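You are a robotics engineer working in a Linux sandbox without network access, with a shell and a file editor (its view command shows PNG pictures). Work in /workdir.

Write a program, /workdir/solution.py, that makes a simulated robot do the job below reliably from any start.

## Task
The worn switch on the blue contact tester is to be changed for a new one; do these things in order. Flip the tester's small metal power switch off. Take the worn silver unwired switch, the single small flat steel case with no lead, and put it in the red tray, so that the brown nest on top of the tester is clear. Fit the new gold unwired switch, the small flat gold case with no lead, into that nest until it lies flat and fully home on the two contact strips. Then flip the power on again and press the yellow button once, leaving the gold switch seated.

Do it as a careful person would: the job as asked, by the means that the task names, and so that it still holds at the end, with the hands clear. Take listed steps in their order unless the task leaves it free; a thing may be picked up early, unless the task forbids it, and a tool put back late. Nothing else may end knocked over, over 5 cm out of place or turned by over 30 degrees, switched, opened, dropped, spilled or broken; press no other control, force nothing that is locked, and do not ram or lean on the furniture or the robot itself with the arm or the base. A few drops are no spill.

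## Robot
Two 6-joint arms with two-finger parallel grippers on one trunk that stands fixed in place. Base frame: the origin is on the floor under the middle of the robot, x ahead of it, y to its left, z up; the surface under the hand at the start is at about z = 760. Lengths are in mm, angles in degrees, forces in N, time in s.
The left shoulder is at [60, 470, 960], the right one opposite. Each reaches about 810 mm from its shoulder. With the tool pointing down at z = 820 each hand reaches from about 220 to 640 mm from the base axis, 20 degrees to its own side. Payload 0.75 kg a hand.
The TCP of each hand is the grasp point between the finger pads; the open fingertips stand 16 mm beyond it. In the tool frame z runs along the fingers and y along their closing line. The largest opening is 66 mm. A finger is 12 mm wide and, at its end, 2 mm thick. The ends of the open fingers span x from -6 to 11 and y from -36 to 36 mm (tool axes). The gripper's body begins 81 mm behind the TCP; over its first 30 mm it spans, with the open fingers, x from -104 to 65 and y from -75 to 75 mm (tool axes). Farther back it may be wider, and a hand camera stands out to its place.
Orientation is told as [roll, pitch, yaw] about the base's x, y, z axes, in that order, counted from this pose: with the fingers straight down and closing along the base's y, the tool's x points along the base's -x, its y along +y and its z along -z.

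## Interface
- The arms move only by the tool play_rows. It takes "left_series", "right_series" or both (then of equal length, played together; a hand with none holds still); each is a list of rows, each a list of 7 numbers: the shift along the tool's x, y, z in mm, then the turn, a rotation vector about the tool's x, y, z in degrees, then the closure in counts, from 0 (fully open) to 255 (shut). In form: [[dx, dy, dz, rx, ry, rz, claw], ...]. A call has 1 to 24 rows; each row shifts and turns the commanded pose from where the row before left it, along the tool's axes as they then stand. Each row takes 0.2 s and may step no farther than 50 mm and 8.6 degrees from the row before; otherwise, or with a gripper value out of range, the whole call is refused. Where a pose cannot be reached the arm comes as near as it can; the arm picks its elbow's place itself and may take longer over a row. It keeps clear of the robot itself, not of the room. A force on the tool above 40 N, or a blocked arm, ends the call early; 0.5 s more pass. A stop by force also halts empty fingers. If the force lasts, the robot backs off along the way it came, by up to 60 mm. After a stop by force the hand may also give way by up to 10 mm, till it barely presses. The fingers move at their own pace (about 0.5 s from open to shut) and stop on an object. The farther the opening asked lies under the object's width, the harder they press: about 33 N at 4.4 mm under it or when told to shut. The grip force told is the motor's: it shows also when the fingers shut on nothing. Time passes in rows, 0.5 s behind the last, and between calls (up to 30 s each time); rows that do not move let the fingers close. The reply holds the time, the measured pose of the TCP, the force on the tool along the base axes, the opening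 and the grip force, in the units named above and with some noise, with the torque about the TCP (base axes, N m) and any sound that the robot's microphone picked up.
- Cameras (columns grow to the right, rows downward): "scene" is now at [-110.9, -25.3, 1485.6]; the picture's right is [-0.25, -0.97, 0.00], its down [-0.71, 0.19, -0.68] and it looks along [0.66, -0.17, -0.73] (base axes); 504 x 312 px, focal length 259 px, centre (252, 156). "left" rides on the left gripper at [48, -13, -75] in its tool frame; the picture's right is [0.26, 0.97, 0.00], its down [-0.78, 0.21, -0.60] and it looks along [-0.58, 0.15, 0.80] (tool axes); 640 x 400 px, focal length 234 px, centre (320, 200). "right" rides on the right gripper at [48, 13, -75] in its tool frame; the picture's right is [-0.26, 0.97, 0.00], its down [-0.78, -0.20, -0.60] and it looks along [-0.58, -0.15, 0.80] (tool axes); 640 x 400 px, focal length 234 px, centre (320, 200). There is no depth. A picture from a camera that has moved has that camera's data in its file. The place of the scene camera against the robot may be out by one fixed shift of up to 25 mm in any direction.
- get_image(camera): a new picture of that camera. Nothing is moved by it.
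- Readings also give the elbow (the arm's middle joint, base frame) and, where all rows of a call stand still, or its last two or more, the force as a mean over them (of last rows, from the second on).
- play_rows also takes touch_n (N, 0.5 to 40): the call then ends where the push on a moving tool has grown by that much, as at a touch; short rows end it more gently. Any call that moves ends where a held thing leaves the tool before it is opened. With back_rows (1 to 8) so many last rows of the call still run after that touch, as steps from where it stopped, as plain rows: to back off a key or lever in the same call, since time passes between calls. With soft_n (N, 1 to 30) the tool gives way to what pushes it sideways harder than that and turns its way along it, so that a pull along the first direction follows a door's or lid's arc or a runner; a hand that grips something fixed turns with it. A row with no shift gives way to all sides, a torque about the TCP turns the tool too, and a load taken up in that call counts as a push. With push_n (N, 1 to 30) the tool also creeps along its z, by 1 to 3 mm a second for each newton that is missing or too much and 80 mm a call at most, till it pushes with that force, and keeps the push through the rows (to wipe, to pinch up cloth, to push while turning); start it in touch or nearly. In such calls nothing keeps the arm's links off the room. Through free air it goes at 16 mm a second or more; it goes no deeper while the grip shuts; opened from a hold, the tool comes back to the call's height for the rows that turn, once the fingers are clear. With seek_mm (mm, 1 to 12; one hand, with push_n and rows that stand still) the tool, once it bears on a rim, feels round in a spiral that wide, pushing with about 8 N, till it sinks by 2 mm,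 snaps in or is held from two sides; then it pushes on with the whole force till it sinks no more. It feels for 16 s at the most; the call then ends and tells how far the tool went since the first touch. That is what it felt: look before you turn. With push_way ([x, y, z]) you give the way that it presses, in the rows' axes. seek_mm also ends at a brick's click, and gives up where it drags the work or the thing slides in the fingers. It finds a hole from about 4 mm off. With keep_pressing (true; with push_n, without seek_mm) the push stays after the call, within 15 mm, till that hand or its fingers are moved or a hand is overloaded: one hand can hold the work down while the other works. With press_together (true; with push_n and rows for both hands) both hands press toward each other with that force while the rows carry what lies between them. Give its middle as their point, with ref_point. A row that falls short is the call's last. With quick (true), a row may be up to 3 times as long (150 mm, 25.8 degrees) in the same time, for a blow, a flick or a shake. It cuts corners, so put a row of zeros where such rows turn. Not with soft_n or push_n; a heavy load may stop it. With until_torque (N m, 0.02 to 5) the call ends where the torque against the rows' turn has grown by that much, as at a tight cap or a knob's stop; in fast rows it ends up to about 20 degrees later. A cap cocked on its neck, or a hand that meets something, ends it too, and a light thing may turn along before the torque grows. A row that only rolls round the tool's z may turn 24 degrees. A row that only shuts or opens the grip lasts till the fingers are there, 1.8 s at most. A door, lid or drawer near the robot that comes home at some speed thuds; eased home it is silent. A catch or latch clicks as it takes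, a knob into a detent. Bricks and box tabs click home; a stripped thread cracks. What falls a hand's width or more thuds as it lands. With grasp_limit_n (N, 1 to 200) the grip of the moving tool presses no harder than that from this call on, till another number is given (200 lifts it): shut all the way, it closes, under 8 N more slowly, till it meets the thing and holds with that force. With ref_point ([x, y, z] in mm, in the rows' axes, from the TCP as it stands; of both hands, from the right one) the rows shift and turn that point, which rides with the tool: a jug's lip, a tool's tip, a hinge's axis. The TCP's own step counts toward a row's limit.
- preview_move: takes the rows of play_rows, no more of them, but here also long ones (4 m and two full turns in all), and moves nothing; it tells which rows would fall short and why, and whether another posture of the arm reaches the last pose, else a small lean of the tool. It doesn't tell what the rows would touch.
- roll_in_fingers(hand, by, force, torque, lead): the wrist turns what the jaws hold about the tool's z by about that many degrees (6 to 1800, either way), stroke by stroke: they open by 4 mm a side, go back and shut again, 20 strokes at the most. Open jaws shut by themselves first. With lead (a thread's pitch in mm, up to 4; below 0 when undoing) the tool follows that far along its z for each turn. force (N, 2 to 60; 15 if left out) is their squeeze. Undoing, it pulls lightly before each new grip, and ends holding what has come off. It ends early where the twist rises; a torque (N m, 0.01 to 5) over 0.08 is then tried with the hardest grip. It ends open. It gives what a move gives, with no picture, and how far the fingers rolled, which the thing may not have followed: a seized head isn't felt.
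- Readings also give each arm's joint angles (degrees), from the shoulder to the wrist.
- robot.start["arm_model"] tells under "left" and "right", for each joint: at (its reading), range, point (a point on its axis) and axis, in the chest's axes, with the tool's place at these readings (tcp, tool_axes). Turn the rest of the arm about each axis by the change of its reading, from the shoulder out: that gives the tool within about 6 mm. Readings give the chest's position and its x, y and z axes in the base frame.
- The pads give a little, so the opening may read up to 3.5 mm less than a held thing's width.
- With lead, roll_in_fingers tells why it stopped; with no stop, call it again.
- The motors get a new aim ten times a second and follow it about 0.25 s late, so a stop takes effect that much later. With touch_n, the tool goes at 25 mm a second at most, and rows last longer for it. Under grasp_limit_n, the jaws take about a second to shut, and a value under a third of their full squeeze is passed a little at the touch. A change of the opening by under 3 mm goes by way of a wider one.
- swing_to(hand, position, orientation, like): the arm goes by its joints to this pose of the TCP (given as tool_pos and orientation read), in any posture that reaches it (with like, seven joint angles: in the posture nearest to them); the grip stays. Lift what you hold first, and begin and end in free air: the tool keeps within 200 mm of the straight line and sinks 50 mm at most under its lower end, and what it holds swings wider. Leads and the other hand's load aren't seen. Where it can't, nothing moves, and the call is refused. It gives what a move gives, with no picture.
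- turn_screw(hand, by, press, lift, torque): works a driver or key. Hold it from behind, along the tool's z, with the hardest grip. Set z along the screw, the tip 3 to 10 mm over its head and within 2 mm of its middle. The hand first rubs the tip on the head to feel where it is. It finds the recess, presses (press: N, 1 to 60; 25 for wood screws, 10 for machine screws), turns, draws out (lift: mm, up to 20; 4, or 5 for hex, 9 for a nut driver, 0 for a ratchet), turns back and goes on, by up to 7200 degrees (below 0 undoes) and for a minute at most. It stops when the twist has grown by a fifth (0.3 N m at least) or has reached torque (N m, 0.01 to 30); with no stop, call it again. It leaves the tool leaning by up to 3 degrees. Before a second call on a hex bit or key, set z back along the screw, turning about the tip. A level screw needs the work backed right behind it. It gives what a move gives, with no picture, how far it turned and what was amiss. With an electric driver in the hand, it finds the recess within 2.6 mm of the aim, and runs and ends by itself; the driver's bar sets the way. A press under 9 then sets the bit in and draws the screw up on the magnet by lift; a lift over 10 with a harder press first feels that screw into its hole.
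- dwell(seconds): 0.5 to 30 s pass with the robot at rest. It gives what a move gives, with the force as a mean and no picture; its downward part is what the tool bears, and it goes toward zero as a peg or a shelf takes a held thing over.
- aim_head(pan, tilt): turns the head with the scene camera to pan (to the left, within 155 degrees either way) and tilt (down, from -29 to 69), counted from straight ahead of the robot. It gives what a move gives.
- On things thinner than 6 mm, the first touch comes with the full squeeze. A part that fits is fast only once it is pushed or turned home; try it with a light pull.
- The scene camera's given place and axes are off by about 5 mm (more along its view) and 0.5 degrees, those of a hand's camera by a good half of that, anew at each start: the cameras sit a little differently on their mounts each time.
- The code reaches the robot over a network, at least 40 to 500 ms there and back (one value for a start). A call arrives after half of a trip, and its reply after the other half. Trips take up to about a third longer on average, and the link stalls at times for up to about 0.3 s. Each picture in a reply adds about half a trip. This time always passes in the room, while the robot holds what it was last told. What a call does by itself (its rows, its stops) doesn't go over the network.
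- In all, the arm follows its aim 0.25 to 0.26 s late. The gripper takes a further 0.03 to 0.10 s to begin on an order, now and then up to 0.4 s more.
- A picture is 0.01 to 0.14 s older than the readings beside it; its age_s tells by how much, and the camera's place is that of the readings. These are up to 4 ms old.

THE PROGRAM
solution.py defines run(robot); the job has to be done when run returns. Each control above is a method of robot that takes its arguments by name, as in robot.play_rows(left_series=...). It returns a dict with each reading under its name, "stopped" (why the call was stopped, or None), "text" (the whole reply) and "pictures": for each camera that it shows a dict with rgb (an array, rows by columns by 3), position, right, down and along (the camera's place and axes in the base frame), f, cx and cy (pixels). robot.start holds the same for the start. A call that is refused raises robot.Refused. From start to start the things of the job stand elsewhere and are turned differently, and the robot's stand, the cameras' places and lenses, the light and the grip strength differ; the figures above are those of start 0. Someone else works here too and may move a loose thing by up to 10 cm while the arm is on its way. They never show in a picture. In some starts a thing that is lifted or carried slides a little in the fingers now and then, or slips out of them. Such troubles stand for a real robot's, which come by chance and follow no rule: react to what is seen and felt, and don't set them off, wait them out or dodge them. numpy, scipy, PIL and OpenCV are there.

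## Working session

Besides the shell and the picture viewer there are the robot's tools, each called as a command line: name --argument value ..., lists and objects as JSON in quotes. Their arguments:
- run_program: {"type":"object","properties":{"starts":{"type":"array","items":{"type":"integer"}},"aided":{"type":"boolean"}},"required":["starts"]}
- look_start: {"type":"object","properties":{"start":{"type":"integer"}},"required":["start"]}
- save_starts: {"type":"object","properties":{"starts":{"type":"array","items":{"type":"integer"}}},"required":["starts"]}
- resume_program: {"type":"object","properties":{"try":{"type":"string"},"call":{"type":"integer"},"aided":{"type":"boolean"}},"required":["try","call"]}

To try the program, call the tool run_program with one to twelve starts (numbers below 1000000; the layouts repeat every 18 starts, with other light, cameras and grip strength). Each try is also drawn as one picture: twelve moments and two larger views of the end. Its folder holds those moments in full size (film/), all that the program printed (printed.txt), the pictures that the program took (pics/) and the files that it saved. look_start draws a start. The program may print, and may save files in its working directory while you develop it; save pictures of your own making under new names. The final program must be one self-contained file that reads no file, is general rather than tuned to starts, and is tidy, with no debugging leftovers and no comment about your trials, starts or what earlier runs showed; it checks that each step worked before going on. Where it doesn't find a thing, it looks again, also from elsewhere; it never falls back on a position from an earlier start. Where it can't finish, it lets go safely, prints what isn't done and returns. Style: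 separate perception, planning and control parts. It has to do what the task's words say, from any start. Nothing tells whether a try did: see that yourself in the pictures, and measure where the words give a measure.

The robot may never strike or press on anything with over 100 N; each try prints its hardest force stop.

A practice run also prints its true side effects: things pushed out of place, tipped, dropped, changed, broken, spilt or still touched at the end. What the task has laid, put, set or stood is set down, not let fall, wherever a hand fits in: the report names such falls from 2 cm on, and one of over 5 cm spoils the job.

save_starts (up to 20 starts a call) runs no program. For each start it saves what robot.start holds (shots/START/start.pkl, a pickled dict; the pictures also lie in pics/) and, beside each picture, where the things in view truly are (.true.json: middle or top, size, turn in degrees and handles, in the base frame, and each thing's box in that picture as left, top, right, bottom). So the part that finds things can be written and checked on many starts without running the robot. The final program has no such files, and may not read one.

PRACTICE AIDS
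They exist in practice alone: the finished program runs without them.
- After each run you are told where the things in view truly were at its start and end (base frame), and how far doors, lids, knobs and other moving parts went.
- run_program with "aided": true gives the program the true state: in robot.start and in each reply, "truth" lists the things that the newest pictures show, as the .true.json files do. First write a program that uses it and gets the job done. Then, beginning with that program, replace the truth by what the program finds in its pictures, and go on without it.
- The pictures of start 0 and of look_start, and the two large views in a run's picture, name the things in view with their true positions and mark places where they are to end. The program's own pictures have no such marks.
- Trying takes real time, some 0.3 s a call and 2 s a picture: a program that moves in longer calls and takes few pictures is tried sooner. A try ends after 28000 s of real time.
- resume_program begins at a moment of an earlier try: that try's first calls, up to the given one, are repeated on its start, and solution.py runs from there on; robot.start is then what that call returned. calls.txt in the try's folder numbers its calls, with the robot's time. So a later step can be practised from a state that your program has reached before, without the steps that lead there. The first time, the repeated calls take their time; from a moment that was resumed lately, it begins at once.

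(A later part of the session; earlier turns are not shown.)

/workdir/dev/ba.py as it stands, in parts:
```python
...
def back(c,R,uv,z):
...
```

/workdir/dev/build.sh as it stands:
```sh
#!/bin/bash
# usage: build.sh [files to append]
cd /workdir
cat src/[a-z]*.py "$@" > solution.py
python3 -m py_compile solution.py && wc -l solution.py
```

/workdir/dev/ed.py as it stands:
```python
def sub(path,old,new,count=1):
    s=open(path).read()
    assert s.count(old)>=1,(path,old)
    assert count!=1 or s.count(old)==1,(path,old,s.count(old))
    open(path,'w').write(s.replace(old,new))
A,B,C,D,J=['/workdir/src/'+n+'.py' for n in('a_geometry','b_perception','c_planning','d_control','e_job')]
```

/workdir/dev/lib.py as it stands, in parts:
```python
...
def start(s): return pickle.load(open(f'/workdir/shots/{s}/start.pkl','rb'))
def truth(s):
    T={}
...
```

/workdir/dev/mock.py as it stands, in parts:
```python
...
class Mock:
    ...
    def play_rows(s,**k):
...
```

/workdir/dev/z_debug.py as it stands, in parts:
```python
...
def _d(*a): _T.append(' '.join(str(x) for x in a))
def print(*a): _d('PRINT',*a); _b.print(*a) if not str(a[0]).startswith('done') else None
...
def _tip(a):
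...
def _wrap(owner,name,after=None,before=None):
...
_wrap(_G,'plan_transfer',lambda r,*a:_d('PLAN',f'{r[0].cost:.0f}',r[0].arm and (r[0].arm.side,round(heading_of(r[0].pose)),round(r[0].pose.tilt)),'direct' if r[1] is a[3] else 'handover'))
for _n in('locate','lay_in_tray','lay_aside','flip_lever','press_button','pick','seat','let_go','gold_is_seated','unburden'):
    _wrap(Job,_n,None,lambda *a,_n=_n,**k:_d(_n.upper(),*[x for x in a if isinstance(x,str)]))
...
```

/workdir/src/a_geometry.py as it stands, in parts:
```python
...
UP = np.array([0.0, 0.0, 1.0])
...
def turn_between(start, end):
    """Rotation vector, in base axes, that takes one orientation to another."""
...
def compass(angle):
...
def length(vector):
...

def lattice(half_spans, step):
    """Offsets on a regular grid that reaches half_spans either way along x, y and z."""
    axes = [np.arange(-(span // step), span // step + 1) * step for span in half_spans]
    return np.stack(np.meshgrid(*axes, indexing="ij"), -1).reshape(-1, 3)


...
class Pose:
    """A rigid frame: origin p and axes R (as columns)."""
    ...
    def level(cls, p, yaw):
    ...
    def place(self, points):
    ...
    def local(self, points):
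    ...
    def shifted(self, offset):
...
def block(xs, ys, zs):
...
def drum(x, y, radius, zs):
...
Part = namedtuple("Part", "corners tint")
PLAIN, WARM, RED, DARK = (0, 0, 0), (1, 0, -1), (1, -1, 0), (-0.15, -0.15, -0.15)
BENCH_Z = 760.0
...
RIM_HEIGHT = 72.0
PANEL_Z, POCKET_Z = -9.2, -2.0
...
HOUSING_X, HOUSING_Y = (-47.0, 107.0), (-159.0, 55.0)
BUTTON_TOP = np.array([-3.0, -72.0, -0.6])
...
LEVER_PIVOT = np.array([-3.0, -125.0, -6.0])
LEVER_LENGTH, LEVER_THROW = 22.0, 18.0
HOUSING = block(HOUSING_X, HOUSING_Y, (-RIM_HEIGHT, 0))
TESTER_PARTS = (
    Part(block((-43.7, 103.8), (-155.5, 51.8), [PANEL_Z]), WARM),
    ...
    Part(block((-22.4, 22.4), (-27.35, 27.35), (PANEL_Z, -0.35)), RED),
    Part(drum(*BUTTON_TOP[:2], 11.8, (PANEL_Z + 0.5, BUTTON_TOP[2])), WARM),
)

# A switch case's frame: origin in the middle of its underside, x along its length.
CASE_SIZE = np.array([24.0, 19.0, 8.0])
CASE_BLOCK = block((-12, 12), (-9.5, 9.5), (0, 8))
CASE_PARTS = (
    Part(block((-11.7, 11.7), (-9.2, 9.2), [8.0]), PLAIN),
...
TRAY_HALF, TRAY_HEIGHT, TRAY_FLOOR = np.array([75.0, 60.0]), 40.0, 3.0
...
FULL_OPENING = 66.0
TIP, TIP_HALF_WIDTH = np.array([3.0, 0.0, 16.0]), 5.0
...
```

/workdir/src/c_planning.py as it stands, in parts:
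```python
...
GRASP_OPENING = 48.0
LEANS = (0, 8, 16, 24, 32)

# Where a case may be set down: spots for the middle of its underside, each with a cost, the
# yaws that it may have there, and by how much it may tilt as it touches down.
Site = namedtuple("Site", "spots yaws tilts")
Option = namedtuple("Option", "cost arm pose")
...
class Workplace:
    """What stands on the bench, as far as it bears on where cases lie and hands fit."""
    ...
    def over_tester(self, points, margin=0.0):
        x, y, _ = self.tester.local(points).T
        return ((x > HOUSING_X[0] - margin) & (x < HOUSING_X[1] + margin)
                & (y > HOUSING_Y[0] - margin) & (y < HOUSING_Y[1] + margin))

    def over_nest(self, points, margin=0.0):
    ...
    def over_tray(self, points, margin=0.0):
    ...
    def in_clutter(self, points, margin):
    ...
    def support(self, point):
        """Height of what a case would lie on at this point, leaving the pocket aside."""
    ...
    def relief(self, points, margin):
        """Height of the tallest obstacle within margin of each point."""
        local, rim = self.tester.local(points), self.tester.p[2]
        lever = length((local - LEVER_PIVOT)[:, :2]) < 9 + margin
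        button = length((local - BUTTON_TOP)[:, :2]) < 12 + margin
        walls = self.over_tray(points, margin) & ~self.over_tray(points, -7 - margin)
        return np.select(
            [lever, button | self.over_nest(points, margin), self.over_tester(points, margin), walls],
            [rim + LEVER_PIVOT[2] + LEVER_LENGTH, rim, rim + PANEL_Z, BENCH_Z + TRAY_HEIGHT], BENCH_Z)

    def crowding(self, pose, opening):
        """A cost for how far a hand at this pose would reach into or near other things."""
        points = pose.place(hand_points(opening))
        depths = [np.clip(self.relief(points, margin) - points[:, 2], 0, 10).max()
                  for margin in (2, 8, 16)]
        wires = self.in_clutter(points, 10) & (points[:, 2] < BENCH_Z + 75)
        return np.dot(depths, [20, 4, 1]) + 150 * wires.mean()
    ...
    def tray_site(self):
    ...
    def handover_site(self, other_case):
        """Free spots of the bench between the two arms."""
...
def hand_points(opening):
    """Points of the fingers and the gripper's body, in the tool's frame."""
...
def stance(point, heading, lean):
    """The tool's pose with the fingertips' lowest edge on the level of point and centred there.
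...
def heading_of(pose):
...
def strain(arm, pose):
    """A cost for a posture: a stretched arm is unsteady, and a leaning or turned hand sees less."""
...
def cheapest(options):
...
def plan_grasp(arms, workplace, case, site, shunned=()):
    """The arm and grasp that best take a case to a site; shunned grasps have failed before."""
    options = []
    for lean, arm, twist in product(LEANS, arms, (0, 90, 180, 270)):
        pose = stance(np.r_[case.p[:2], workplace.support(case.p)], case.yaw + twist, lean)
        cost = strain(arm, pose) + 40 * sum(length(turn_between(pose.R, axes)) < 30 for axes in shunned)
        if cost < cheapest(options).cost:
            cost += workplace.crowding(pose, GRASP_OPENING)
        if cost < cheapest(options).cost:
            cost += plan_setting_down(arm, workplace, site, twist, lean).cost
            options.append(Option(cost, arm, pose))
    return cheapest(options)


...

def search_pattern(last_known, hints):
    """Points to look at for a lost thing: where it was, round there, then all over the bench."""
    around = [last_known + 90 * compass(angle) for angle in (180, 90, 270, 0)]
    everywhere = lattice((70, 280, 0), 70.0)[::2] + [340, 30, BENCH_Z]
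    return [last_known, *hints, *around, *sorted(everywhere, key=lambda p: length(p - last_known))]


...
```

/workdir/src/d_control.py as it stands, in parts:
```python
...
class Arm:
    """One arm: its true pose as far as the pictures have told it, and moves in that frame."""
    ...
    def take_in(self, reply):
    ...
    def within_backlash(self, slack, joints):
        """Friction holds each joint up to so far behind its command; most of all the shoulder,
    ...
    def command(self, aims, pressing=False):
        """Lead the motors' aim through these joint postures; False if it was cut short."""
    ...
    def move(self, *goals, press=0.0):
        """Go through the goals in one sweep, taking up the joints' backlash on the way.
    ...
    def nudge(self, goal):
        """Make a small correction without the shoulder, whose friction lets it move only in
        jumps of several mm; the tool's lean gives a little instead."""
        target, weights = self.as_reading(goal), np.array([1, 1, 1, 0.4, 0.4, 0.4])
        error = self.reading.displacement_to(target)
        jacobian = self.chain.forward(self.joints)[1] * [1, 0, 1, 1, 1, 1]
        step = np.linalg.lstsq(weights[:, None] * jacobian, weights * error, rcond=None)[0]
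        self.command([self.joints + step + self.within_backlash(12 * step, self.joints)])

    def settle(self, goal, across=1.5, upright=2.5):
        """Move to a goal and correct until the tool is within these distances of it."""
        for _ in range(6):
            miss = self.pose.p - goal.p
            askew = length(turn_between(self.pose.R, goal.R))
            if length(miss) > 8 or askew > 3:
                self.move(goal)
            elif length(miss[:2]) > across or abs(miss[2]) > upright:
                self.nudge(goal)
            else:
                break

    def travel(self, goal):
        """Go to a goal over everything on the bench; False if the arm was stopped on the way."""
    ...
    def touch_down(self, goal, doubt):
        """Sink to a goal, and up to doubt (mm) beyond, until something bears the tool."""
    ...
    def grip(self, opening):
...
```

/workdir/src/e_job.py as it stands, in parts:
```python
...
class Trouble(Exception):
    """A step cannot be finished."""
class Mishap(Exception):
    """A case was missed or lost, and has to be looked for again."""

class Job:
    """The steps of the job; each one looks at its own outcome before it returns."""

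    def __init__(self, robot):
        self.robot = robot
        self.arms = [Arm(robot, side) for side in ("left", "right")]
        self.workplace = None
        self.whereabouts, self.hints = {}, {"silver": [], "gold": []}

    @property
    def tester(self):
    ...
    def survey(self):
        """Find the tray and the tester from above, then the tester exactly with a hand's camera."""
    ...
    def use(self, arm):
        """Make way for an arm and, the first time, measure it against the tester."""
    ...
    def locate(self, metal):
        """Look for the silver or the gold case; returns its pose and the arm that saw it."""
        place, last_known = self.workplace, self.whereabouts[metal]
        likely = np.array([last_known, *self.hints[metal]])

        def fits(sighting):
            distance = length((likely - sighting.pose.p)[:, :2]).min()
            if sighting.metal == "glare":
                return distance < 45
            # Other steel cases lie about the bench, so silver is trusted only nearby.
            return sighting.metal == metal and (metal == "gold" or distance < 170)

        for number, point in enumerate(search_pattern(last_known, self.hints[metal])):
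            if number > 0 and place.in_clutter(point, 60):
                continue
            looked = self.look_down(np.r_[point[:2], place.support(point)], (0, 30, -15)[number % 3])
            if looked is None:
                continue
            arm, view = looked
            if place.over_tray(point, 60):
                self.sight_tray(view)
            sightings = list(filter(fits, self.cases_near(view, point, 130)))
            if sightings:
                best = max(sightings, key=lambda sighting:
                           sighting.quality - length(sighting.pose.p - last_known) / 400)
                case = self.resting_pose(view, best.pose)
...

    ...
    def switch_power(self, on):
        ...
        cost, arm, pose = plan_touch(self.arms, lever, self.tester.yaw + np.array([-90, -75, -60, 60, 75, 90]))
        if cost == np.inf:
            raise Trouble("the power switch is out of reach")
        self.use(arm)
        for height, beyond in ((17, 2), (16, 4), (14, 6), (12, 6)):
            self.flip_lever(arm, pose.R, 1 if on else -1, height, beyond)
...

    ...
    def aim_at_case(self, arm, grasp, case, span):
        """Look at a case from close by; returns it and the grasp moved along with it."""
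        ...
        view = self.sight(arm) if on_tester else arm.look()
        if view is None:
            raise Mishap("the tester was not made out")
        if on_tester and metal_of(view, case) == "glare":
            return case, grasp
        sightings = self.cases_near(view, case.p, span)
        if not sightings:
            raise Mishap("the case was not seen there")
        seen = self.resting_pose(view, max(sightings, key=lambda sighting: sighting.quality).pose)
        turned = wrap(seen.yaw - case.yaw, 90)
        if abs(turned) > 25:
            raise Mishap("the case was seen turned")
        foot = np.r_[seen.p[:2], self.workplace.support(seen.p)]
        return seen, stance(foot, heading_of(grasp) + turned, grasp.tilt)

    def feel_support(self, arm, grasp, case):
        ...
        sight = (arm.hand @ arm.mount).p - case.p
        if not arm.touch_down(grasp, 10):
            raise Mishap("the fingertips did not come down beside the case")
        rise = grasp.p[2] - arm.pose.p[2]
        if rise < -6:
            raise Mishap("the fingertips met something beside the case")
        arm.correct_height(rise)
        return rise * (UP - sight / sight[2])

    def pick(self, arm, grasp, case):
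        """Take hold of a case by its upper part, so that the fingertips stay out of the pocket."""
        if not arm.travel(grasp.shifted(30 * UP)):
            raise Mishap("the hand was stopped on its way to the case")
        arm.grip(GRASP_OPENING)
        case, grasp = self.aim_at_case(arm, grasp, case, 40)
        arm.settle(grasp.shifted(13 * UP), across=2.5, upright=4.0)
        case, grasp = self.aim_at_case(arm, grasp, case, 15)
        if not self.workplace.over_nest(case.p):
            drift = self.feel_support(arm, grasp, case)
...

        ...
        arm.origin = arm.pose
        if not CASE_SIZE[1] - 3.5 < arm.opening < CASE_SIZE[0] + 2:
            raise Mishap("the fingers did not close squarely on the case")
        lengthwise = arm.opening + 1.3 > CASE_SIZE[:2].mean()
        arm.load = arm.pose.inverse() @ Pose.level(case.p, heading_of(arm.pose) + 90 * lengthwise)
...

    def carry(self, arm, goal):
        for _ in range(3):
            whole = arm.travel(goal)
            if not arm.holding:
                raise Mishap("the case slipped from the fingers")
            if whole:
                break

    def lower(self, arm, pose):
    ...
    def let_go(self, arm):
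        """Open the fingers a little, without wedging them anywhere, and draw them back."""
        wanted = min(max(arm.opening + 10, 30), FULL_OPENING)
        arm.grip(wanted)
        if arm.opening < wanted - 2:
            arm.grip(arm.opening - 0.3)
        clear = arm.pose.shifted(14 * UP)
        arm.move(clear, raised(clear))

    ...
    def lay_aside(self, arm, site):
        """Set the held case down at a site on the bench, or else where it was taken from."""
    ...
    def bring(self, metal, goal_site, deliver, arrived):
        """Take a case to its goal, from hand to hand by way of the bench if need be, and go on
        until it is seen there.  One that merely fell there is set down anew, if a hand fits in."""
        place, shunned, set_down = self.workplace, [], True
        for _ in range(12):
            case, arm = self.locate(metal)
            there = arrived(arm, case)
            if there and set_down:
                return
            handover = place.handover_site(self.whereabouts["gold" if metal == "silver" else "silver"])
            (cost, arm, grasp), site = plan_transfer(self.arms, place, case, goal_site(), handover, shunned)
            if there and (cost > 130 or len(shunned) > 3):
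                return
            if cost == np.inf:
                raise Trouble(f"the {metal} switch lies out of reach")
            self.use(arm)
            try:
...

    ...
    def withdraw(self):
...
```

View /workdir/dev/a.png

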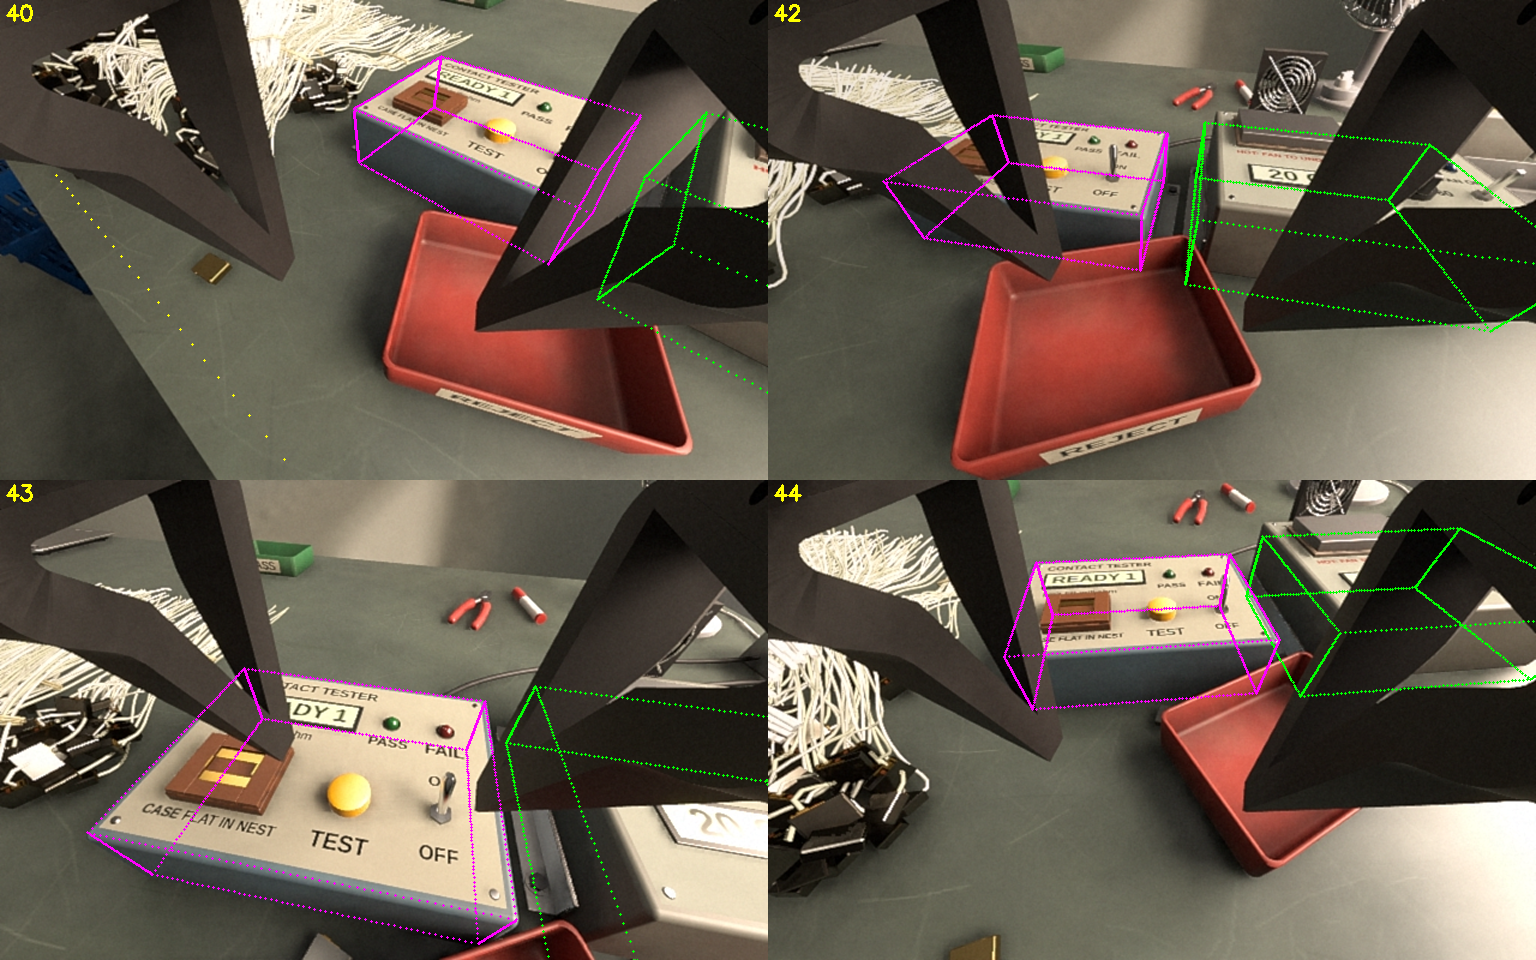

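```bash
cd /workdir && python3 - <<'E'
exec(open('dev/ed.py').read())
sub(A,'''HOUSING = block(HOUSING_X, HOUSING_Y, (-RIM_HEIGHT, 0))
''','''HOUSING = block(HOUSING_X, HOUSING_Y, (-RIM_HEIGHT, 0))
''')
sub(A,'''    Part(drum(*BUTTON_TOP[:2], 11.8, (PANEL_Z + 0.5, BUTTON_TOP[2])), WARM),
)
''','''    Part(drum(*BUTTON_TOP[:2], 11.8, (PANEL_Z + 0.5, BUTTON_TOP[2])), WARM),
)

# The tester is bolted to the bench, beside a heater; these are in its frame too.
HEATER_X, HEATER_Y, HEATER_Z = (-47.0, 140.0), (-480.0, -208.0), 10.0
BENCH_FRONT_X = -305.0
''')
sub(A,'''def lattice(half_spans, step):''','''def between(points, xs, ys, margin):
    """Whether points lie over a rectangle that is widened by margin."""
    x, y = points[..., 0], points[..., 1]
    return (x > xs[0] - margin) & (x < xs[1] + margin) & (y > ys[0] - margin) & (y < ys[1] + margin)


def lattice(half_spans, step):''')
sub(C,'''        x, y, _ = self.tester.local(points).T
        return ((x > HOUSING_X[0] - margin) & (x < HOUSING_X[1] + margin)
                & (y > HOUSING_Y[0] - margin) & (y < HOUSING_Y[1] + margin))
''','''        return between(self.tester.local(points), HOUSING_X, HOUSING_Y, margin)
''')
sub(C,'''        lever = length((local - LEVER_PIVOT)[:, :2]) < 9 + margin
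        button = length((local - BUTTON_TOP)[:, :2]) < 12 + margin
        walls = self.over_tray(points, margin) & ~self.over_tray(points, -7 - margin)
        return np.select(
            [lever, button | self.over_nest(points, margin), self.over_tester(points, margin), walls],
            [rim + LEVER_PIVOT[2] + LEVER_LENGTH, rim, rim + PANEL_Z, BENCH_Z + TRAY_HEIGHT], BENCH_Z)

    def crowding(self, pose, opening):
        """A cost for how far a hand at this pose would reach into or near other things."""
        points = pose.place(hand_points(opening))
        depths = [np.clip(self.relief(points, margin) - points[:, 2], 0, 10).max()
                  for margin in (2, 8, 16)]
''','''        tray_walls = self.over_tray(points, margin) & ~self.over_tray(points, -7 - margin)
        obstacles = [
            (length((local - LEVER_PIVOT)[..., :2]) < 9 + margin, rim + LEVER_PIVOT[2] + LEVER_LENGTH),
            (between(local, HEATER_X, HEATER_Y, margin), rim + HEATER_Z),
            (length((local - BUTTON_TOP)[..., :2]) < 12 + margin, rim),
            (self.over_nest(points, margin), rim),
            (self.over_tester(points, margin), rim + PANEL_Z),
            (tray_walls, BENCH_Z + TRAY_HEIGHT)]
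        return np.select(*zip(*obstacles), BENCH_Z)

    def elbow_room(self, points):
        """How far (up to 60 mm) points are from anything higher, from wires and the bench's edge."""
        inland = self.tester.local(points)[..., 0] - BENCH_FRONT_X
        return 4 * sum((self.relief(points, margin) < points[..., 2]) & (inland > margin)
                       & ~self.in_clutter(points, margin - 20) for margin in range(4, 61, 4))

    def crowding(self, pose, opening):
        """A cost for how far a hand at this pose would reach into or near other things."""
        points = pose.place(hand_points(opening))
        depths = [np.clip(self.relief(points, margin) - points[:, 2], 0, 10).max()
                  for margin in (4, 9, 16)]
''')
sub(C,'''LEANS = (0, 8, 16, 24, 32)
''','''LEANS = (0, 8, 16, 24, 32)
MOST_CROWDING = 100.0
''')
sub(C,'''        if cost < cheapest(options).cost:
            cost += workplace.crowding(pose, GRASP_OPENING)
''','''        if cost < cheapest(options).cost:
            crowding = workplace.crowding(pose, GRASP_OPENING)
            cost += crowding if crowding < MOST_CROWDING else np.inf
''')
sub(C,'''def search_pattern(last_known, hints):
    """Points to look at for a lost thing: where it was, round there, then all over the bench."""
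    around = [last_known + 90 * compass(angle) for angle in (180, 90, 270, 0)]
''','''def way_out(workplace, top):
    """The level shift that takes a case, given by the middle of its top, to the most room."""
    def worth(shift):
        room = workplace.elbow_room(top + np.linspace(0, 1, 10)[:, None] * shift)
        beyond = top + shift * (1 + 15 / length(shift))
        if room.min() < min(room[0], 20) or workplace.support(beyond) != workplace.support(top):
            return -np.inf
        return room[-1] + room.mean() / 2 - length(shift) / 6

    return max((far * compass(angle) for far in (20, 35, 50, 70, 90) for angle in range(0, 360, 15)),
               key=worth)


def plan_drag(arms, workplace, case):
    """How to press shut fingertips on a case that no grasp fits, and the shift to draw it by."""
    top = case.p + CASE_SIZE[2] * UP
    shift, options = way_out(workplace, top), []
    for arm, heading, lean in product(arms, range(-90, 91, 15), range(-16, 33, 8)):
        poses = [stance(top + share * shift, heading, lean) for share in (0, 0.5, 1)]
        cost = max(strain(arm, pose) for pose in poses)
        if cost < cheapest(options).cost:
            cost += sum(workplace.crowding(pose, 0.0) for pose in poses)
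            options.append(Option(cost, arm, poses[0]))
    return cheapest(options), shift


def search_pattern(last_known, hints):
    """Points to look at for a lost thing: where it was, round there, then all over the bench."""
    around = last_known + np.array([[55, 0, 0], [-70, 0, 0], [20, 90, 0], [20, -90, 0], [110, 0, 0]])
''')
sub(D,'''        self.command([self.joints + step + self.within_backlash(12 * step, self.joints)])

    def settle(self, goal, across=1.5, upright=2.5):
        """Move to a goal and correct until the tool is within these distances of it."""
        for _ in range(6):
            miss = self.pose.p - goal.p
            askew = length(turn_between(self.pose.R, goal.R))
            if length(miss) > 8 or askew > 3:
                self.move(goal)
            elif length(miss[:2]) > across or abs(miss[2]) > upright:
                self.nudge(goal)
            else:
                break
''','''        return self.command([self.joints + step + self.within_backlash(12 * step, self.joints)])

    def settle(self, goal, across=1.5, upright=2.5):
        """Move to a goal and correct until the tool is within these distances of it; False if
        the arm was stopped."""
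        for _ in range(6):
            miss = self.pose.p - goal.p
            far = length(miss) > 8 or length(turn_between(self.pose.R, goal.R)) > 3
            if not far and length(miss[:2]) <= across and abs(miss[2]) <= upright:
                break
            if not (self.move if far else self.nudge)(goal):
                return False
        return True
''')
sub(J,'''        if not arm.travel(grasp.shifted(30 * UP)):
            raise Mishap("the hand was stopped on its way to the case")
        arm.grip(GRASP_OPENING)
        case, grasp = self.aim_at_case(arm, grasp, case, 40)
        arm.settle(grasp.shifted(13 * UP), across=2.5, upright=4.0)
''','''        arm.grip(GRASP_OPENING)
        expect(arm.travel(grasp.shifted(30 * UP)), "the hand was stopped on its way to the case")
        case, grasp = self.aim_at_case(arm, grasp, case, 40)
        expect(arm.settle(grasp.shifted(13 * UP), across=2.5, upright=4.0), "the hand met something")
''')
sub(J,'''class Job:
''','''def expect(condition, otherwise):
    if not condition:
        raise Mishap(otherwise)


class Job:
''')
sub(J,'''        if view is None:
            raise Mishap("the tester was not made out")
        if on_tester and''','''        expect(view, "the tester was not made out")
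        if on_tester and''')
sub(J,'''        if not sightings:
            raise Mishap("the case was not seen there")
''','''        expect(sightings, "the case was not seen there")
''')
sub(J,'''        if abs(turned) > 25:
            raise Mishap("the case was seen turned")
''','''        expect(abs(turned) < 25, "the case was seen turned")
''')
sub(J,'''        if not arm.touch_down(grasp, 10):
            raise Mishap("the fingertips did not come down beside the case")
''','''        expect(arm.touch_down(grasp, 10), "the fingertips did not come down beside the case")
''')
sub(J,'''        if rise < -6:
            raise Mishap("the fingertips met something beside the case")
''','''        expect(rise > -6, "the fingertips met something beside the case")
''')
sub(J,'''        if not CASE_SIZE[1] - 3.5 < arm.opening < CASE_SIZE[0] + 2:
            raise Mishap("the fingers did not close squarely on the case")
''','''        expect(CASE_SIZE[1] - 3.5 < arm.opening < CASE_SIZE[0] + 2,
               "the fingers did not close squarely on the case")
''')
sub(J,'''            if not arm.holding:
                raise Mishap("the case slipped from the fingers")
''','''            expect(arm.holding, "the case slipped from the fingers")
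''')
sub(J,'''        if not arm.holding:
            raise Mishap("the case slipped from the fingers")
        if view is None:
            raise Mishap("the tester was not made out")
''','''        expect(arm.holding, "the case slipped from the fingers")
        expect(view, "the tester was not made out")
''')
sub(J,'''        """Open the fingers a little, without wedging them anywhere, and draw them back."""
        wanted = min(max(arm.opening + 10, 30), FULL_OPENING)
        arm.grip(wanted)
        if arm.opening < wanted - 2:
            arm.grip(arm.opening - 0.3)
''','''        """Open the fingers a little from a hold, without wedging them, and draw them back."""
        if arm.holding:
            wanted = min(max(arm.opening + 10, 30), FULL_OPENING)
            arm.grip(wanted)
            if arm.opening < wanted - 2:
                arm.grip(arm.opening - 0.3)
''')
sub(J,'''    def carry(self, arm, goal):''','''    def drag(self, case):
        """Draw a hemmed-in case into the open under the shut fingertips; returns where to."""
        (cost, arm, pose), shift = plan_drag(self.arms, self.workplace, case)
        if cost == np.inf:
            raise Trouble("a switch lies out of reach")
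        self.use(arm)
        arm.grip(0)
        if (arm.travel(pose.shifted(20 * UP)) and arm.settle(pose.shifted(8 * UP), upright=4.0)
                and arm.touch_down(pose, 10)):
            pressed = arm.pose.shifted(-7 * UP)
            arm.move(pressed, pressed.shifted(shift))
        end = arm.pose.place(TIP)
        self.let_go(arm)
        return end

    def carry(self, arm, goal):''')
sub(J,'''        for _ in range(12):
            case, arm = self.locate(metal)
            there = arrived(arm, case)
            if there and set_down:
                return
''','''        for attempt in range(14):
            case, arm = self.locate(metal)
            if arrived(arm, case) and (set_down or attempt > 7):
                return
''')
sub(J,'''            if there and (cost > 130 or len(shunned) > 3):
                return
            if cost == np.inf:
                raise Trouble(f"the {metal} switch lies out of reach")
''','''            if cost == np.inf:
                self.whereabouts[metal], self.hints[metal] = self.drag(case), [case.p]
                continue
''')
sub(J,'''One that merely fell there is set down anew, if a hand fits in."""''','''One that merely fell there is set down anew."""''')
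sub(J,'''(0, 30, -15)[number % 3])''','''(0, 0, 30, -45, 45)[number % 5])''')
sub('dev/z_debug.py',"'gold_is_seated','unburden')","'gold_is_seated','unburden','drag')")
sub('dev/z_debug.py',"for _n in(","_wrap(_G,'plan_drag',lambda r,a,W,c:_d('PLANDRAG',f'{r[0].cost:.0f}',r[0].arm and (r[0].arm.side,round(heading_of(r[0].pose)),round(r[0].pose.tilt)),'shift',r[1],'room',W.elbow_room(c.p+8*UP),W.elbow_room(c.p+8*UP+r[1])))\nfor _n in(")
E
cat > dev/t41.py <<'E'
# map of where a grasp is feasible / drag cost
exec(open('/workdir/dev/lib.py').read())
class Rob: pass
s=int(sys.argv[1]); r=Rob(); r.start=start(s); T=truth(s)
arms=[Arm(r,h) for h in('left','right')]
W=Workplace(Pose.level(np.array(T['tester nest']['top'])+[0,0,2],0),Pose.level(np.array(T['parts tray']['centre'])-[0,0,20],T['parts tray']['yaw']),np.array([[0,2000,0.]]))
rng=np.random.default_rng(0); site=W.tray_site(); site=Site(site.spots[4:5],site.yaws,[0]); t0=time.time(); td=[]
for x in range(100,-300,-20):
    row=''
    for y in range(120,-400,-20):
        p=W.tester.place([x,y,0]); p[2]=W.support(p)
        if W.elbow_room(p+9.5*UP)<8 and not W.over_nest(p): row+='  #'; continue
        case=Pose.level(p,rng.uniform(0,90)); best=np.inf
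        for lean,arm,tw in product(LEANS,arms,(0,90,180,270)):
            pose=stance(p,case.yaw+tw,lean); c=strain(arm,pose)
            if c<best:
                k=W.crowding(pose,48.)
                if k<MOST_CROWDING: best=min(best,c+k)
        if best<np.inf: row+='  .'
        else:
            t=time.time(); o,sh=plan_drag(arms,W,case); td.append(time.time()-t)
            row+='  X' if o.cost==np.inf else '%3d'%(o.cost//20)
    print('%5d'%x,row)
print(time.time()-t0,np.mean(td))
E
python3 dev/t41.py 4 & python3 dev/t41.py 6 > dev/o6.txt; wait; cat dev/o6.txt
```

```text
  100   .  .  .  #  .  .  .  .  .  .  .  .  3  4  #  X  X  #  #  #  #  #  #  #  #  #
   80   .  .  1  #  .  .  .  .  .  .  .  .  .  2  #  X  X  #  #  #  #  #  #  #  #  #
   60   .  .  .  #  .  .  .  .  .  .  .  .  .  .  # 40 41  #  #  #  #  #  #  #  #  #
   40   .  .  0  #  .  .  .  .  .  .  .  .  1  .  # 39 40  #  #  #  #  #  #  #  #  #
   20   .  .  .  #  .  .  .  .  .  .  .  1  .  .  # 38 39  #  #  #  #  #  #  #  #  #
    0   .  .  .  #  .  .  .  .  1  .  .  .  #  #  # 38 38  #  #  #  #  #  #  #  #  #
  -20   .  .  .  #  .  .  .  .  .  .  .  .  .  1  # 37 38  #  #  #  #  #  #  #  #  #
  -40   .  .  .  #  .  .  .  .  .  .  .  .  .  .  #  # 38  #  #  #  #  #  #  #  #  #
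  -60   .  .  .  .  1  .  1  1  1  1  1  4 13 14  #  #  # 13  3  1  1  1  1  1  .  1
  -80   .  .  .  .  .  .  .  .  .  0  0  2  #  #  3  0  #  #  1  0  .  .  .  .  .  0
 -100   .  .  .  .  .  .  .  .  .  0  4  #  #  1  0  .  0  # 12  0  .  .  .  .  .  .
 -120   .  .  .  .  .  .  .  .  .  #  #  3  .  .  .  .  0  .  #  .  .  .  .  .  .  .
 -140   .  .  .  .  .  .  .  .  .  2  #  1  0  .  .  .  0  4  #  #  .  .  .  .  .  .
 -160   .  .  .  .  .  .  .  .  .  .  #  #  0  0  .  0  #  #  .  .  .  .  .  .  .  .
 -180   .  .  .  .  .  .  .  .  .  .  .  #  .  0  2  #  #  0  .  .  .  .  .  .  .  .
 -200   .  .  .  .  .  .  .  .  .  .  .  2  #  .  #  #  0  .  .  .  .  .  .  .  .  .
 -220   .  .  .  .  .  .  .  .  .  .  .  .  .  #  3  .  .  .  .  .  .  .  .  .  .  .
 -240   .  .  .  .  .  .  .  .  .  .  .  .  .  .  .  .  .  .  .  .  .  .  .  .  .  .
 -260   .  .  .  .  .  .  .  .  .  .  .  .  .  .  .  .  .  .  .  .  .  .  .  .  .  .
 -280   .  .  .  .  .  .  .  .  .  .  .  .  .  .  .  .  .  .  .  .  .  .  .  .  .  .
22.451849222183228 0.27403154306941563
  100   .  .  .  #  .  .  3  X  X  .  4  .  .  .  #  X  X  #  #  #  #  #  #  #  #  #
   80   .  .  1  #  .  .  2  3  .  .  .  .  .  .  # 39 40  #  #  #  #  #  #  #  #  #
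   60   .  .  .  #  .  .  .  .  X  .  .  .  .  .  # 37 37  #  #  #  #  #  #  #  #  #
   40   .  .  1  #  .  .  .  .  .  .  .  .  .  .  # 37 37  #  #  #  #  #  #  #  #  #
   20   .  .  .  #  1  .  .  .  .  .  .  1  .  .  # 37 37  #  #  #  #  #  #  #  #  #
    0   .  .  .  #  .  .  .  .  2  .  .  .  #  #  # 37 37  #  #  #  #  #  #  #  #  #
  -20   .  .  .  #  .  .  .  .  .  .  .  .  .  .  # 36 37  #  #  #  #  #  #  #  #  #
  -40   .  .  .  #  .  .  .  .  .  .  .  .  .  .  # 36 36  #  #  #  #  #  #  #  #  #
  -60   .  .  .  .  .  1  1  1  .  1  1  1  1  3  #  # 36 19 10  4  6  8  .  9 10  7
  -80   .  .  .  .  .  .  .  .  .  .  .  .  0  .  #  2  #  #  # 12  3  1  0  0  0  .
 -100   .  .  .  .  .  .  .  .  .  .  .  .  1  #  .  0  .  2  #  #  #  2  0  .  .  .
 -120   .  .  .  .  .  .  .  .  .  .  .  .  .  #  .  .  .  .  0  1  #  #  .  .  .  .
 -140   .  .  .  .  .  .  .  .  .  .  .  .  #  4  0  .  .  .  0  0  #  .  .  .  .  .
 -160   .  .  .  .  .  .  .  .  .  .  .  .  #  #  0  .  .  .  .  2  #  2  .  .  .  .
 -180   .  .  .  .  .  .  .  .  .  .  .  .  .  #  #  #  2  0  0  # 12  .  .  .  .  .
 -200   .  .  .  .  .  .  .  .  .  .  .  .  .  .  1  #  #  # 12  #  3  .  .  .  .  .
 -220   .  .  .  .  .  .  .  .  .  .  .  .  .  .  .  0  . 12  #  #  2  .  .  .  .  .
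 -240   .  .  .  .  .  .  .  .  .  .  .  .  .  .  .  .  .  .  .  .  .  .  .  .  .  .
 -260   .  .  .  .  .  .  .  .  .  .  .  .  .  .  .  .  .  .  .  .  .  .  .  .  .  .
 -280   .  .  .  .  .  .  .  .  .  .  .  .  .  .  .  .  .  .  .  .  .  .  .  .  .  .
25.238503217697144 0.29150201747943827<string>:775: DeprecationWarning: Bitwise inversion '~' on bool is deprecated and will be removed in Python 3.16. This returns the bitwise inversion of the underlying int object and is usually not what you expect from negating a bool. Use the 'not' operator for boolean negation or ~int(x) if you really want the bitwise inversion of the underlying int.
<string>:775: DeprecationWarning: Bitwise inversion '~' on bool is deprecated and will be removed in Python 3.16. This returns the bitwise inversion of the underlying int object and is usually not what you expect from negating a bool. Use the 'not' operator for boolean negation or ~int(x) if you really want the bitwise inversion of the underlying int.
```

```bash
cd /workdir && cat > dev/z_drop.py <<'E'


# ---- experiment: let go in mid-carry, over and over, and recover ----
import random as _rnd
_DROP=dict(armed=False)
_carry=Job.carry; _play=Arm.play
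def _carry2(s,arm,goal):
    _DROP['in']=length((goal.p-arm.pose.p)[:2])>60
    try: _carry(s,arm,goal)
    finally: _DROP['in']=False
def _play2(a,rows):
    if _DROP['armed'] and _DROP.get('in') and a.holding and len(rows)>6:
        _DROP['armed']=False; k=_rnd.randint(2,len(rows)-2)
        if k>20: _play(a,rows[:k-20]); rows=rows[k-20:]; k=20
        series=[[*map(float,r),255 if i<k-1 else 140] for i,r in enumerate(rows[:k+1])]
        a.take_in(a.robot.play_rows(**{a.side+'_series':series})); a.aim=a.joints
        _d('DROP',_tip(a)); _play(a,[np.zeros(6)]); return False
    return _play(a,rows)
Job.carry=_carry2; Arm.play=_play2
def _truths():
    T=_S.get('truth') or []; n=_S['nest']
    return ' '.join(f"{np.array(t['centre'])-n-[0,0,6]} y{t['yaw']:.0f} t{t['tilt']}" for t in T if t['name']=='unwired switch')
_wrap(Job,'look_down',lambda r,*a:r and _d('  true',_truths()))
def _run(robot):
    _S['nest']=np.array(next(t['top'] for t in robot.start['truth'] if t['name']=='tester nest'))
    _rnd.seed(int(abs(robot.start['left_force'][0]*1000+robot.start['left_tool_pos'][0]*77)))
    job = Job(robot); job.survey(); W=job.workplace
    def attempt(name,f,drop):
        _DROP['armed']=drop; _d('TASK',name); n=len(_LOG); t=len(_T)
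        try: f(); ok='ok'
        except Trouble as e: ok=f'TROUBLE {e}'
        line=f"{name}: {ok} looks {n}-{len(_LOG)} drags {sum(l.startswith('DRAG') for l in _T[t:])} stops {sum('force on' in l for l in _T[t:])}"
        _d('RESULT',line); _b.print(line) if drop else None
        return ok=='ok'
    globals()['print']=lambda *a:_d('PRINT',*a)
    to_nest=lambda: job.bring("silver",W.nest_site,job.seat,lambda arm,case: W.over_nest(case.p))
    for k in range(3):
        if not attempt('silver',job.discard_silver,True): break
        if k<2 and not attempt('back',to_nest,False): break
    if not W.over_nest(job.whereabouts['silver']):
        site=W.handover_site(job.whereabouts['silver'])
        def aside(arm): job.lay_aside(arm,site); return True
        for k in range(2):
            if not attempt('gold',job.fit_gold,True): break
            if k<1 and not attempt('aside',lambda: job.bring("gold",lambda:site,aside,lambda arm,case: not W.over_tester(case.p)),False): break
    job.withdraw()
E
dev/build.sh dev/z_debug.py dev/z_drop.py
```

```text
1825 solution.py
```

run_program --starts '[22,16,0,6]' --aided true

```text
start 22: the program ran to its end; ended at 419 s after 335 calls; force stops 0; side effects: spare was dropped, not set down; unwired switch was let fall 8 cm into its place; picture: runs/022_start22/film.png
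truly, at the start (base frame, mm): unwired switch middle [562.0, 239.0, 836.0], turned -125.0 degrees; red parts tray top [418.0, 73.0, 763.0], turned 126.0 degrees; unwired switch middle [322.0, 285.0, 764.0], turned 101.0 degrees; tester nest top [550.0, 232.0, 830.0], turned -90.0 degrees; test button middle [547.0, 160.0, 827.0], slid to -0.0 (shut 0.0, open 4.0); parts tray middle [418.0, 73.0, 780.0], turned 126.0 degrees; heat dial middle [564.0, -131.0, 845.0], turned to 0.0 degrees (shut 0.0, open 180.0); cooling fan switch middle [560.0, -186.0, 852.0], turned to -18.0 degrees (shut -18.0, open 18.0); wired switch middle [364.0, 549.0, 843.0], turned -47.0 degrees
truly, at the end (base frame, mm): tester power switch middle [551.0, 107.0, 839.0], turned to 18.0 degrees (shut -18.0, open 18.0); unwired switch middle [425.0, 65.0, 768.0], turned 145.0 degrees; red parts tray top [425.0, 65.0, 763.0], turned 126.0 degrees; unwired switch middle [551.0, 231.0, 834.0], turned 90.0 degrees; tester nest top [550.0, 232.0, 830.0], turned -90.0 degrees; test button middle [547.0, 160.0, 827.0], slid to -0.0 (shut 0.0, open 4.0); wired switch middle [364.0, 549.0, 843.0], turned -47.0 degrees; wired switch middle [396.0, 644.0, 858.0], turned -72.0 degrees; white sleeve bunch middle [525.0, 558.0, 822.0], turned -87.0 degrees; switch bunch middle [523.0, 530.0, 789.0], turned -90.0 degrees; switch bunch middle [513.0, 609.0, 821.0], turned -90.0 degrees; wired switch middle [378.0, 696.0, 870.0], turned -100.0 degrees; wired switch middle [451.0, 666.0, 858.0], turned -91.0 degrees; switch bunch middle [586.0, 482.0, 805.0], turned -90.0 degrees; wired switch middle [436.0, 698.0, 857.0], turned -75.0 degrees; white sleeve bunch middle [590.0, 529.0, 828.0], turned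 -91.0 degrees
truly, parts that move: test button slides from 0 (shut) to 4 (open) mm: -0 at the start, -0 to -0 on the way, -0 at the end; heat dial turns from 0 (shut) to 180 (open) degrees: 0 at the start, 0 to 0 on the way, 0 at the end; cooling fan switch turns from -18 (shut) to 18 (open) degrees: -18 at the start, -18 to -18 on the way, -18 at the end; tester power switch turns from -18 (shut) to 18 (open) degrees: 18 at the start, 18 to 18 on the way, 18 at the end
silver: ok looks 1-12 drags 0 stops 0
silver: ok looks 19-29 drags 0 stops 0
silver: ok looks 36-45 drags 0 stops 0
gold: ok looks 45-57 drags 0 stops 0
gold: ok looks 61-74 drags 0 stops 0

start 16: the program ran to its end; ended at 582 s after 309 calls; force stops 0; side effects: spare was dropped, not set down; spare was dropped, not set down; unwired switch was let fall 8 cm into its place; unwired switch was let fall 10 cm into its place; picture: runs/022_start16/film.png
truly, at the start (base frame, mm): tester power switch middle [501.0, -43.0, 839.0], turned to 18.0 degrees (shut -18.0, open 18.0); unwired switch middle [505.0, 97.0, 836.0], turned 62.0 degrees; red parts tray top [356.0, -97.0, 763.0], turned 64.0 degrees; unwired switch middle [280.0, 42.0, 764.0], turned -171.0 degrees; tester nest top [500.0, 82.0, 830.0], turned -90.0 degrees; test button middle [497.0, 10.0, 827.0], slid to -0.0 (shut 0.0, open 4.0); parts tray middle [356.0, -97.0, 780.0], turned 64.0 degrees; heat dial middle [514.0, -281.0, 845.0], turned to 0.0 degrees (shut 0.0, open 180.0); wired switch middle [314.0, 399.0, 843.0], turned -47.0 degrees; switch bunch middle [473.0, 380.0, 789.0], turned -90.0 degrees; switch bunch middle [536.0, 332.0, 805.0], turned -90.0 degrees; white sleeve bunch middle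 [475.0, 408.0, 822.0], turned -87.0 degrees
truly, at the end (base frame, mm): tester power switch middle [501.0, -43.0, 839.0], turned to 18.0 degrees (shut -18.0, open 18.0); unwired switch middle [476.0, 250.0, 774.0], turned -36.0 degrees; red parts tray top [356.0, -97.0, 763.0], turned 64.0 degrees; unwired switch middle [318.0, 77.0, 769.0], turned -150.0 degrees; tester nest top [500.0, 82.0, 830.0], turned -90.0 degrees; test button middle [497.0, 10.0, 827.0], slid to -0.0 (shut 0.0, open 4.0); wired switch middle [314.0, 399.0, 843.0], turned -47.0 degrees; wired switch middle [346.0, 494.0, 858.0], turned -72.0 degrees; wired switch middle [328.0, 546.0, 870.0], turned -100.0 degrees; wired switch middle [401.0, 516.0, 858.0], turned -91.0 degrees; white sleeve bunch middle [475.0, 408.0, 822.0], turned -87.0 degrees; wired switch middle [386.0, 548.0, 857.0], turned -75.0 degrees; switch bunch middle [464.0, 459.0, 821.0], turned -90.0 degrees; cooling fan switch middle [510.0, -336.0, 852.0], turned to -18.0 degrees (shut -18.0, open 18.0); wired switch middle [310.0, 513.0, 789.0], turned -81.0 degrees; switch bunch middle [473.0, 380.0, 789.0], turned -90.0 degrees
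truly, parts that move: tester power switch turns from -18 (shut) to 18 (open) degrees: 18 at the start, 18 to 18 on the way, 18 at the end; test button slides from 0 (shut) to 4 (open) mm: -0 at the start, -0 to -0 on the way, -0 at the end; heat dial turns from 0 (shut) to 180 (open) degrees: 0 at the start, 0 to 0 on the way, 0 at the end; cooling fan switch turns from -18 (shut) to 18 (open) degrees: -18 at the start, -18 to -18 on the way, -18 at the end
silver: TROUBLE the silver switch could not be put in its place looks 1-50 drags 0 stops 0
gold: TROUBLE the gold switch was not found looks 50-75 drags 0 stops 0

start 0: the program ran to its end; ended at 608 s after 387 calls; force stops 0; side effects: none; picture: runs/022_start0/film.png
truly, at the start (base frame, mm): tester power switch middle [501.0, -43.0, 839.0], turned to 18.0 degrees (shut -18.0, open 18.0); unwired switch middle [500.0, 65.0, 836.0], turned -90.0 degrees; red parts tray top [320.0, -170.0, 763.0], turned -90.0 degrees; unwired switch middle [340.0, 50.0, 764.0], turned -90.0 degrees; tester nest top [500.0, 82.0, 830.0], turned -90.0 degrees; test button middle [497.0, 10.0, 827.0], slid to -0.0 (shut 0.0, open 4.0); parts tray middle [320.0, -170.0, 780.0], turned -90.0 degrees; wired switch middle [314.0, 399.0, 843.0], turned -47.0 degrees; heat dial middle [514.0, -281.0, 845.0], turned to 0.0 degrees (shut 0.0, open 180.0); switch bunch middle [473.0, 380.0, 789.0], turned -90.0 degrees; switch bunch middle [536.0, 332.0, 805.0], turned -90.0 degrees; white sleeve bunch middle [475.0, 408.0, 822.0], turned -87.0 degrees; wired switch middle [327.0, 450.0, 805.0], turned -159.0 degrees; steel case middle [267.0, 431.0, 764.0], turned -110.0 degrees; wired switch middle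 [346.0, 494.0, 858.0], turned -72.0 degrees; switch bunch middle [463.0, 459.0, 821.0], turned -90.0 degrees
truly, at the end (base frame, mm): tester power switch middle [501.0, -43.0, 839.0], turned to 18.0 degrees (shut -18.0, open 18.0); unwired switch middle [327.0, -134.0, 768.0], turned -91.0 degrees; red parts tray top [327.0, -165.0, 763.0], turned -89.0 degrees; unwired switch middle [501.0, 83.0, 834.0], turned -89.0 degrees; tester nest top [500.0, 82.0, 830.0], turned -90.0 degrees; test button middle [497.0, 10.0, 827.0], slid to -0.0 (shut 0.0, open 4.0); wired switch middle [314.0, 399.0, 843.0], turned -47.0 degrees; wired switch middle [346.0, 494.0, 858.0], turned -72.0 degrees; wired switch middle [328.0, 546.0, 870.0], turned -100.0 degrees; wired switch middle [331.0, 538.0, 862.0], turned -76.0 degrees; wired switch middle [327.0, 450.0, 805.0], turned -159.0 degrees; wired switch middle [401.0, 516.0, 858.0], turned -91.0 degrees; wired switch middle [386.0, 548.0, 857.0], turned -75.0 degrees; white sleeve bunch middle [475.0, 408.0, 822.0], turned -87.0 degrees; switch bunch middle [463.0, 459.0, 821.0], turned -90.0 degrees; steel case middle [267.0, 431.0, 764.0], turned -110.0 degrees
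truly, parts that move: tester power switch turns from -18 (shut) to 18 (open) degrees: 18 at the start, 18 to 18 on the way, 18 at the end; test button slides from 0 (shut) to 4 (open) mm: -0 at the start, -0 to -0 on the way, -0 at the end; heat dial turns from 0 (shut) to 180 (open) degrees: 0 at the start, 0 to 0 on the way, 0 at the end; cooling fan switch turns from -18 (shut) to 18 (open) degrees: -18 at the start, -18 to -18 on the way, -18 at the end
silver: ok looks 1-14 drags 0 stops 0
silver: ok looks 26-35 drags 0 stops 0
silver: ok looks 45-54 drags 0 stops 0
gold: ok looks 54-66 drags 0 stops 0
gold: ok looks 70-81 drags 0 stops 0

start 6: the program ran to its end; ended at 630 s after 477 calls; force stops 0; side effects: none; picture: runs/022_start6/film.png
truly, at the start (base frame, mm): tester power switch middle [501.0, -93.0, 839.0], turned to 18.0 degrees (shut -18.0, open 18.0); unwired switch middle [511.0, 37.0, 836.0], turned -70.0 degrees; red parts tray top [361.0, -174.0, 763.0], turned -114.0 degrees; unwired switch middle [263.0, -16.0, 764.0], turned 167.0 degrees; tester nest top [500.0, 32.0, 830.0], turned -90.0 degrees; test button middle [497.0, -40.0, 827.0], slid to -0.0 (shut 0.0, open 4.0); parts tray middle [361.0, -174.0, 780.0], turned -114.0 degrees; heat dial middle [514.0, -331.0, 845.0], turned to 0.0 degrees (shut 0.0, open 180.0); wired switch middle [314.0, 349.0, 843.0], turned -47.0 degrees; white sleeve bunch middle [475.0, 358.0, 822.0], turned -87.0 degrees; switch bunch middle [473.0, 330.0, 789.0], turned -90.0 degrees; switch bunch middle [536.0, 282.0, 805.0], turned -90.0 degrees; wired switch middle [327.0, 400.0, 805.0], turned -159.0 degrees; wired switch middle [346.0, 444.0, 858.0], turned -72.0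 degrees; switch bunch middle [463.0, 409.0, 821.0], turned -90.0 degrees; white sleeve bunch middle [540.0, 329.0, 828.0], turned -91.0 degrees
truly, at the end (base frame, mm): tester power switch middle [501.0, -93.0, 839.0], turned to 18.0 degrees (shut -18.0, open 18.0); unwired switch middle [365.0, -172.0, 768.0], turned -149.0 degrees; red parts tray top [365.0, -170.0, 763.0], turned -113.0 degrees; unwired switch middle [500.0, 33.0, 834.0], turned 90.0 degrees; tester nest top [500.0, 32.0, 830.0], turned -90.0 degrees; test button middle [497.0, -40.0, 827.0], slid to -0.0 (shut 0.0, open 4.0); wired switch middle [314.0, 349.0, 843.0], turned -47.0 degrees; wired switch middle [346.0, 444.0, 858.0], turned -72.0 degrees; wired switch middle [328.0, 496.0, 870.0], turned -100.0 degrees; wired switch middle [331.0, 488.0, 862.0], turned -76.0 degrees; wired switch middle [327.0, 400.0, 805.0], turned -159.0 degrees; wired switch middle [401.0, 466.0, 858.0], turned -91.0 degrees; wired switch middle [386.0, 498.0, 857.0], turned -75.0 degrees; wired switch middle [310.0, 463.0, 789.0], turned -81.0 degrees; steel case middle [267.0, 381.0, 764.0], turned -110.0 degrees; switch bunch middle [463.0, 409.0, 821.0], turned -90.0 degrees
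truly, parts that move: tester power switch turns from -18 (shut) to 18 (open) degrees: 18 at the start, 18 to 18 on the way, 18 at the end; test button slides from 0 (shut) to 4 (open) mm: -0 at the start, -0 to -0 on the way, -0 at the end; heat dial turns from 0 (shut) to 180 (open) degrees: 0 at the start, 0 to 0 on the way, 0 at the end; cooling fan switch turns from -18 (shut) to 18 (open) degrees: -18 at the start, -18 to -18 on the way, -18 at the end
silver: ok looks 1-13 drags 0 stops 0
silver: ok looks 28-37 drags 0 stops 0
silver: ok looks 49-61 drags 0 stops 0
gold: ok looks 61-80 drags 0 stops 0
gold: ok looks 84-98 drags 0 stops 0
```

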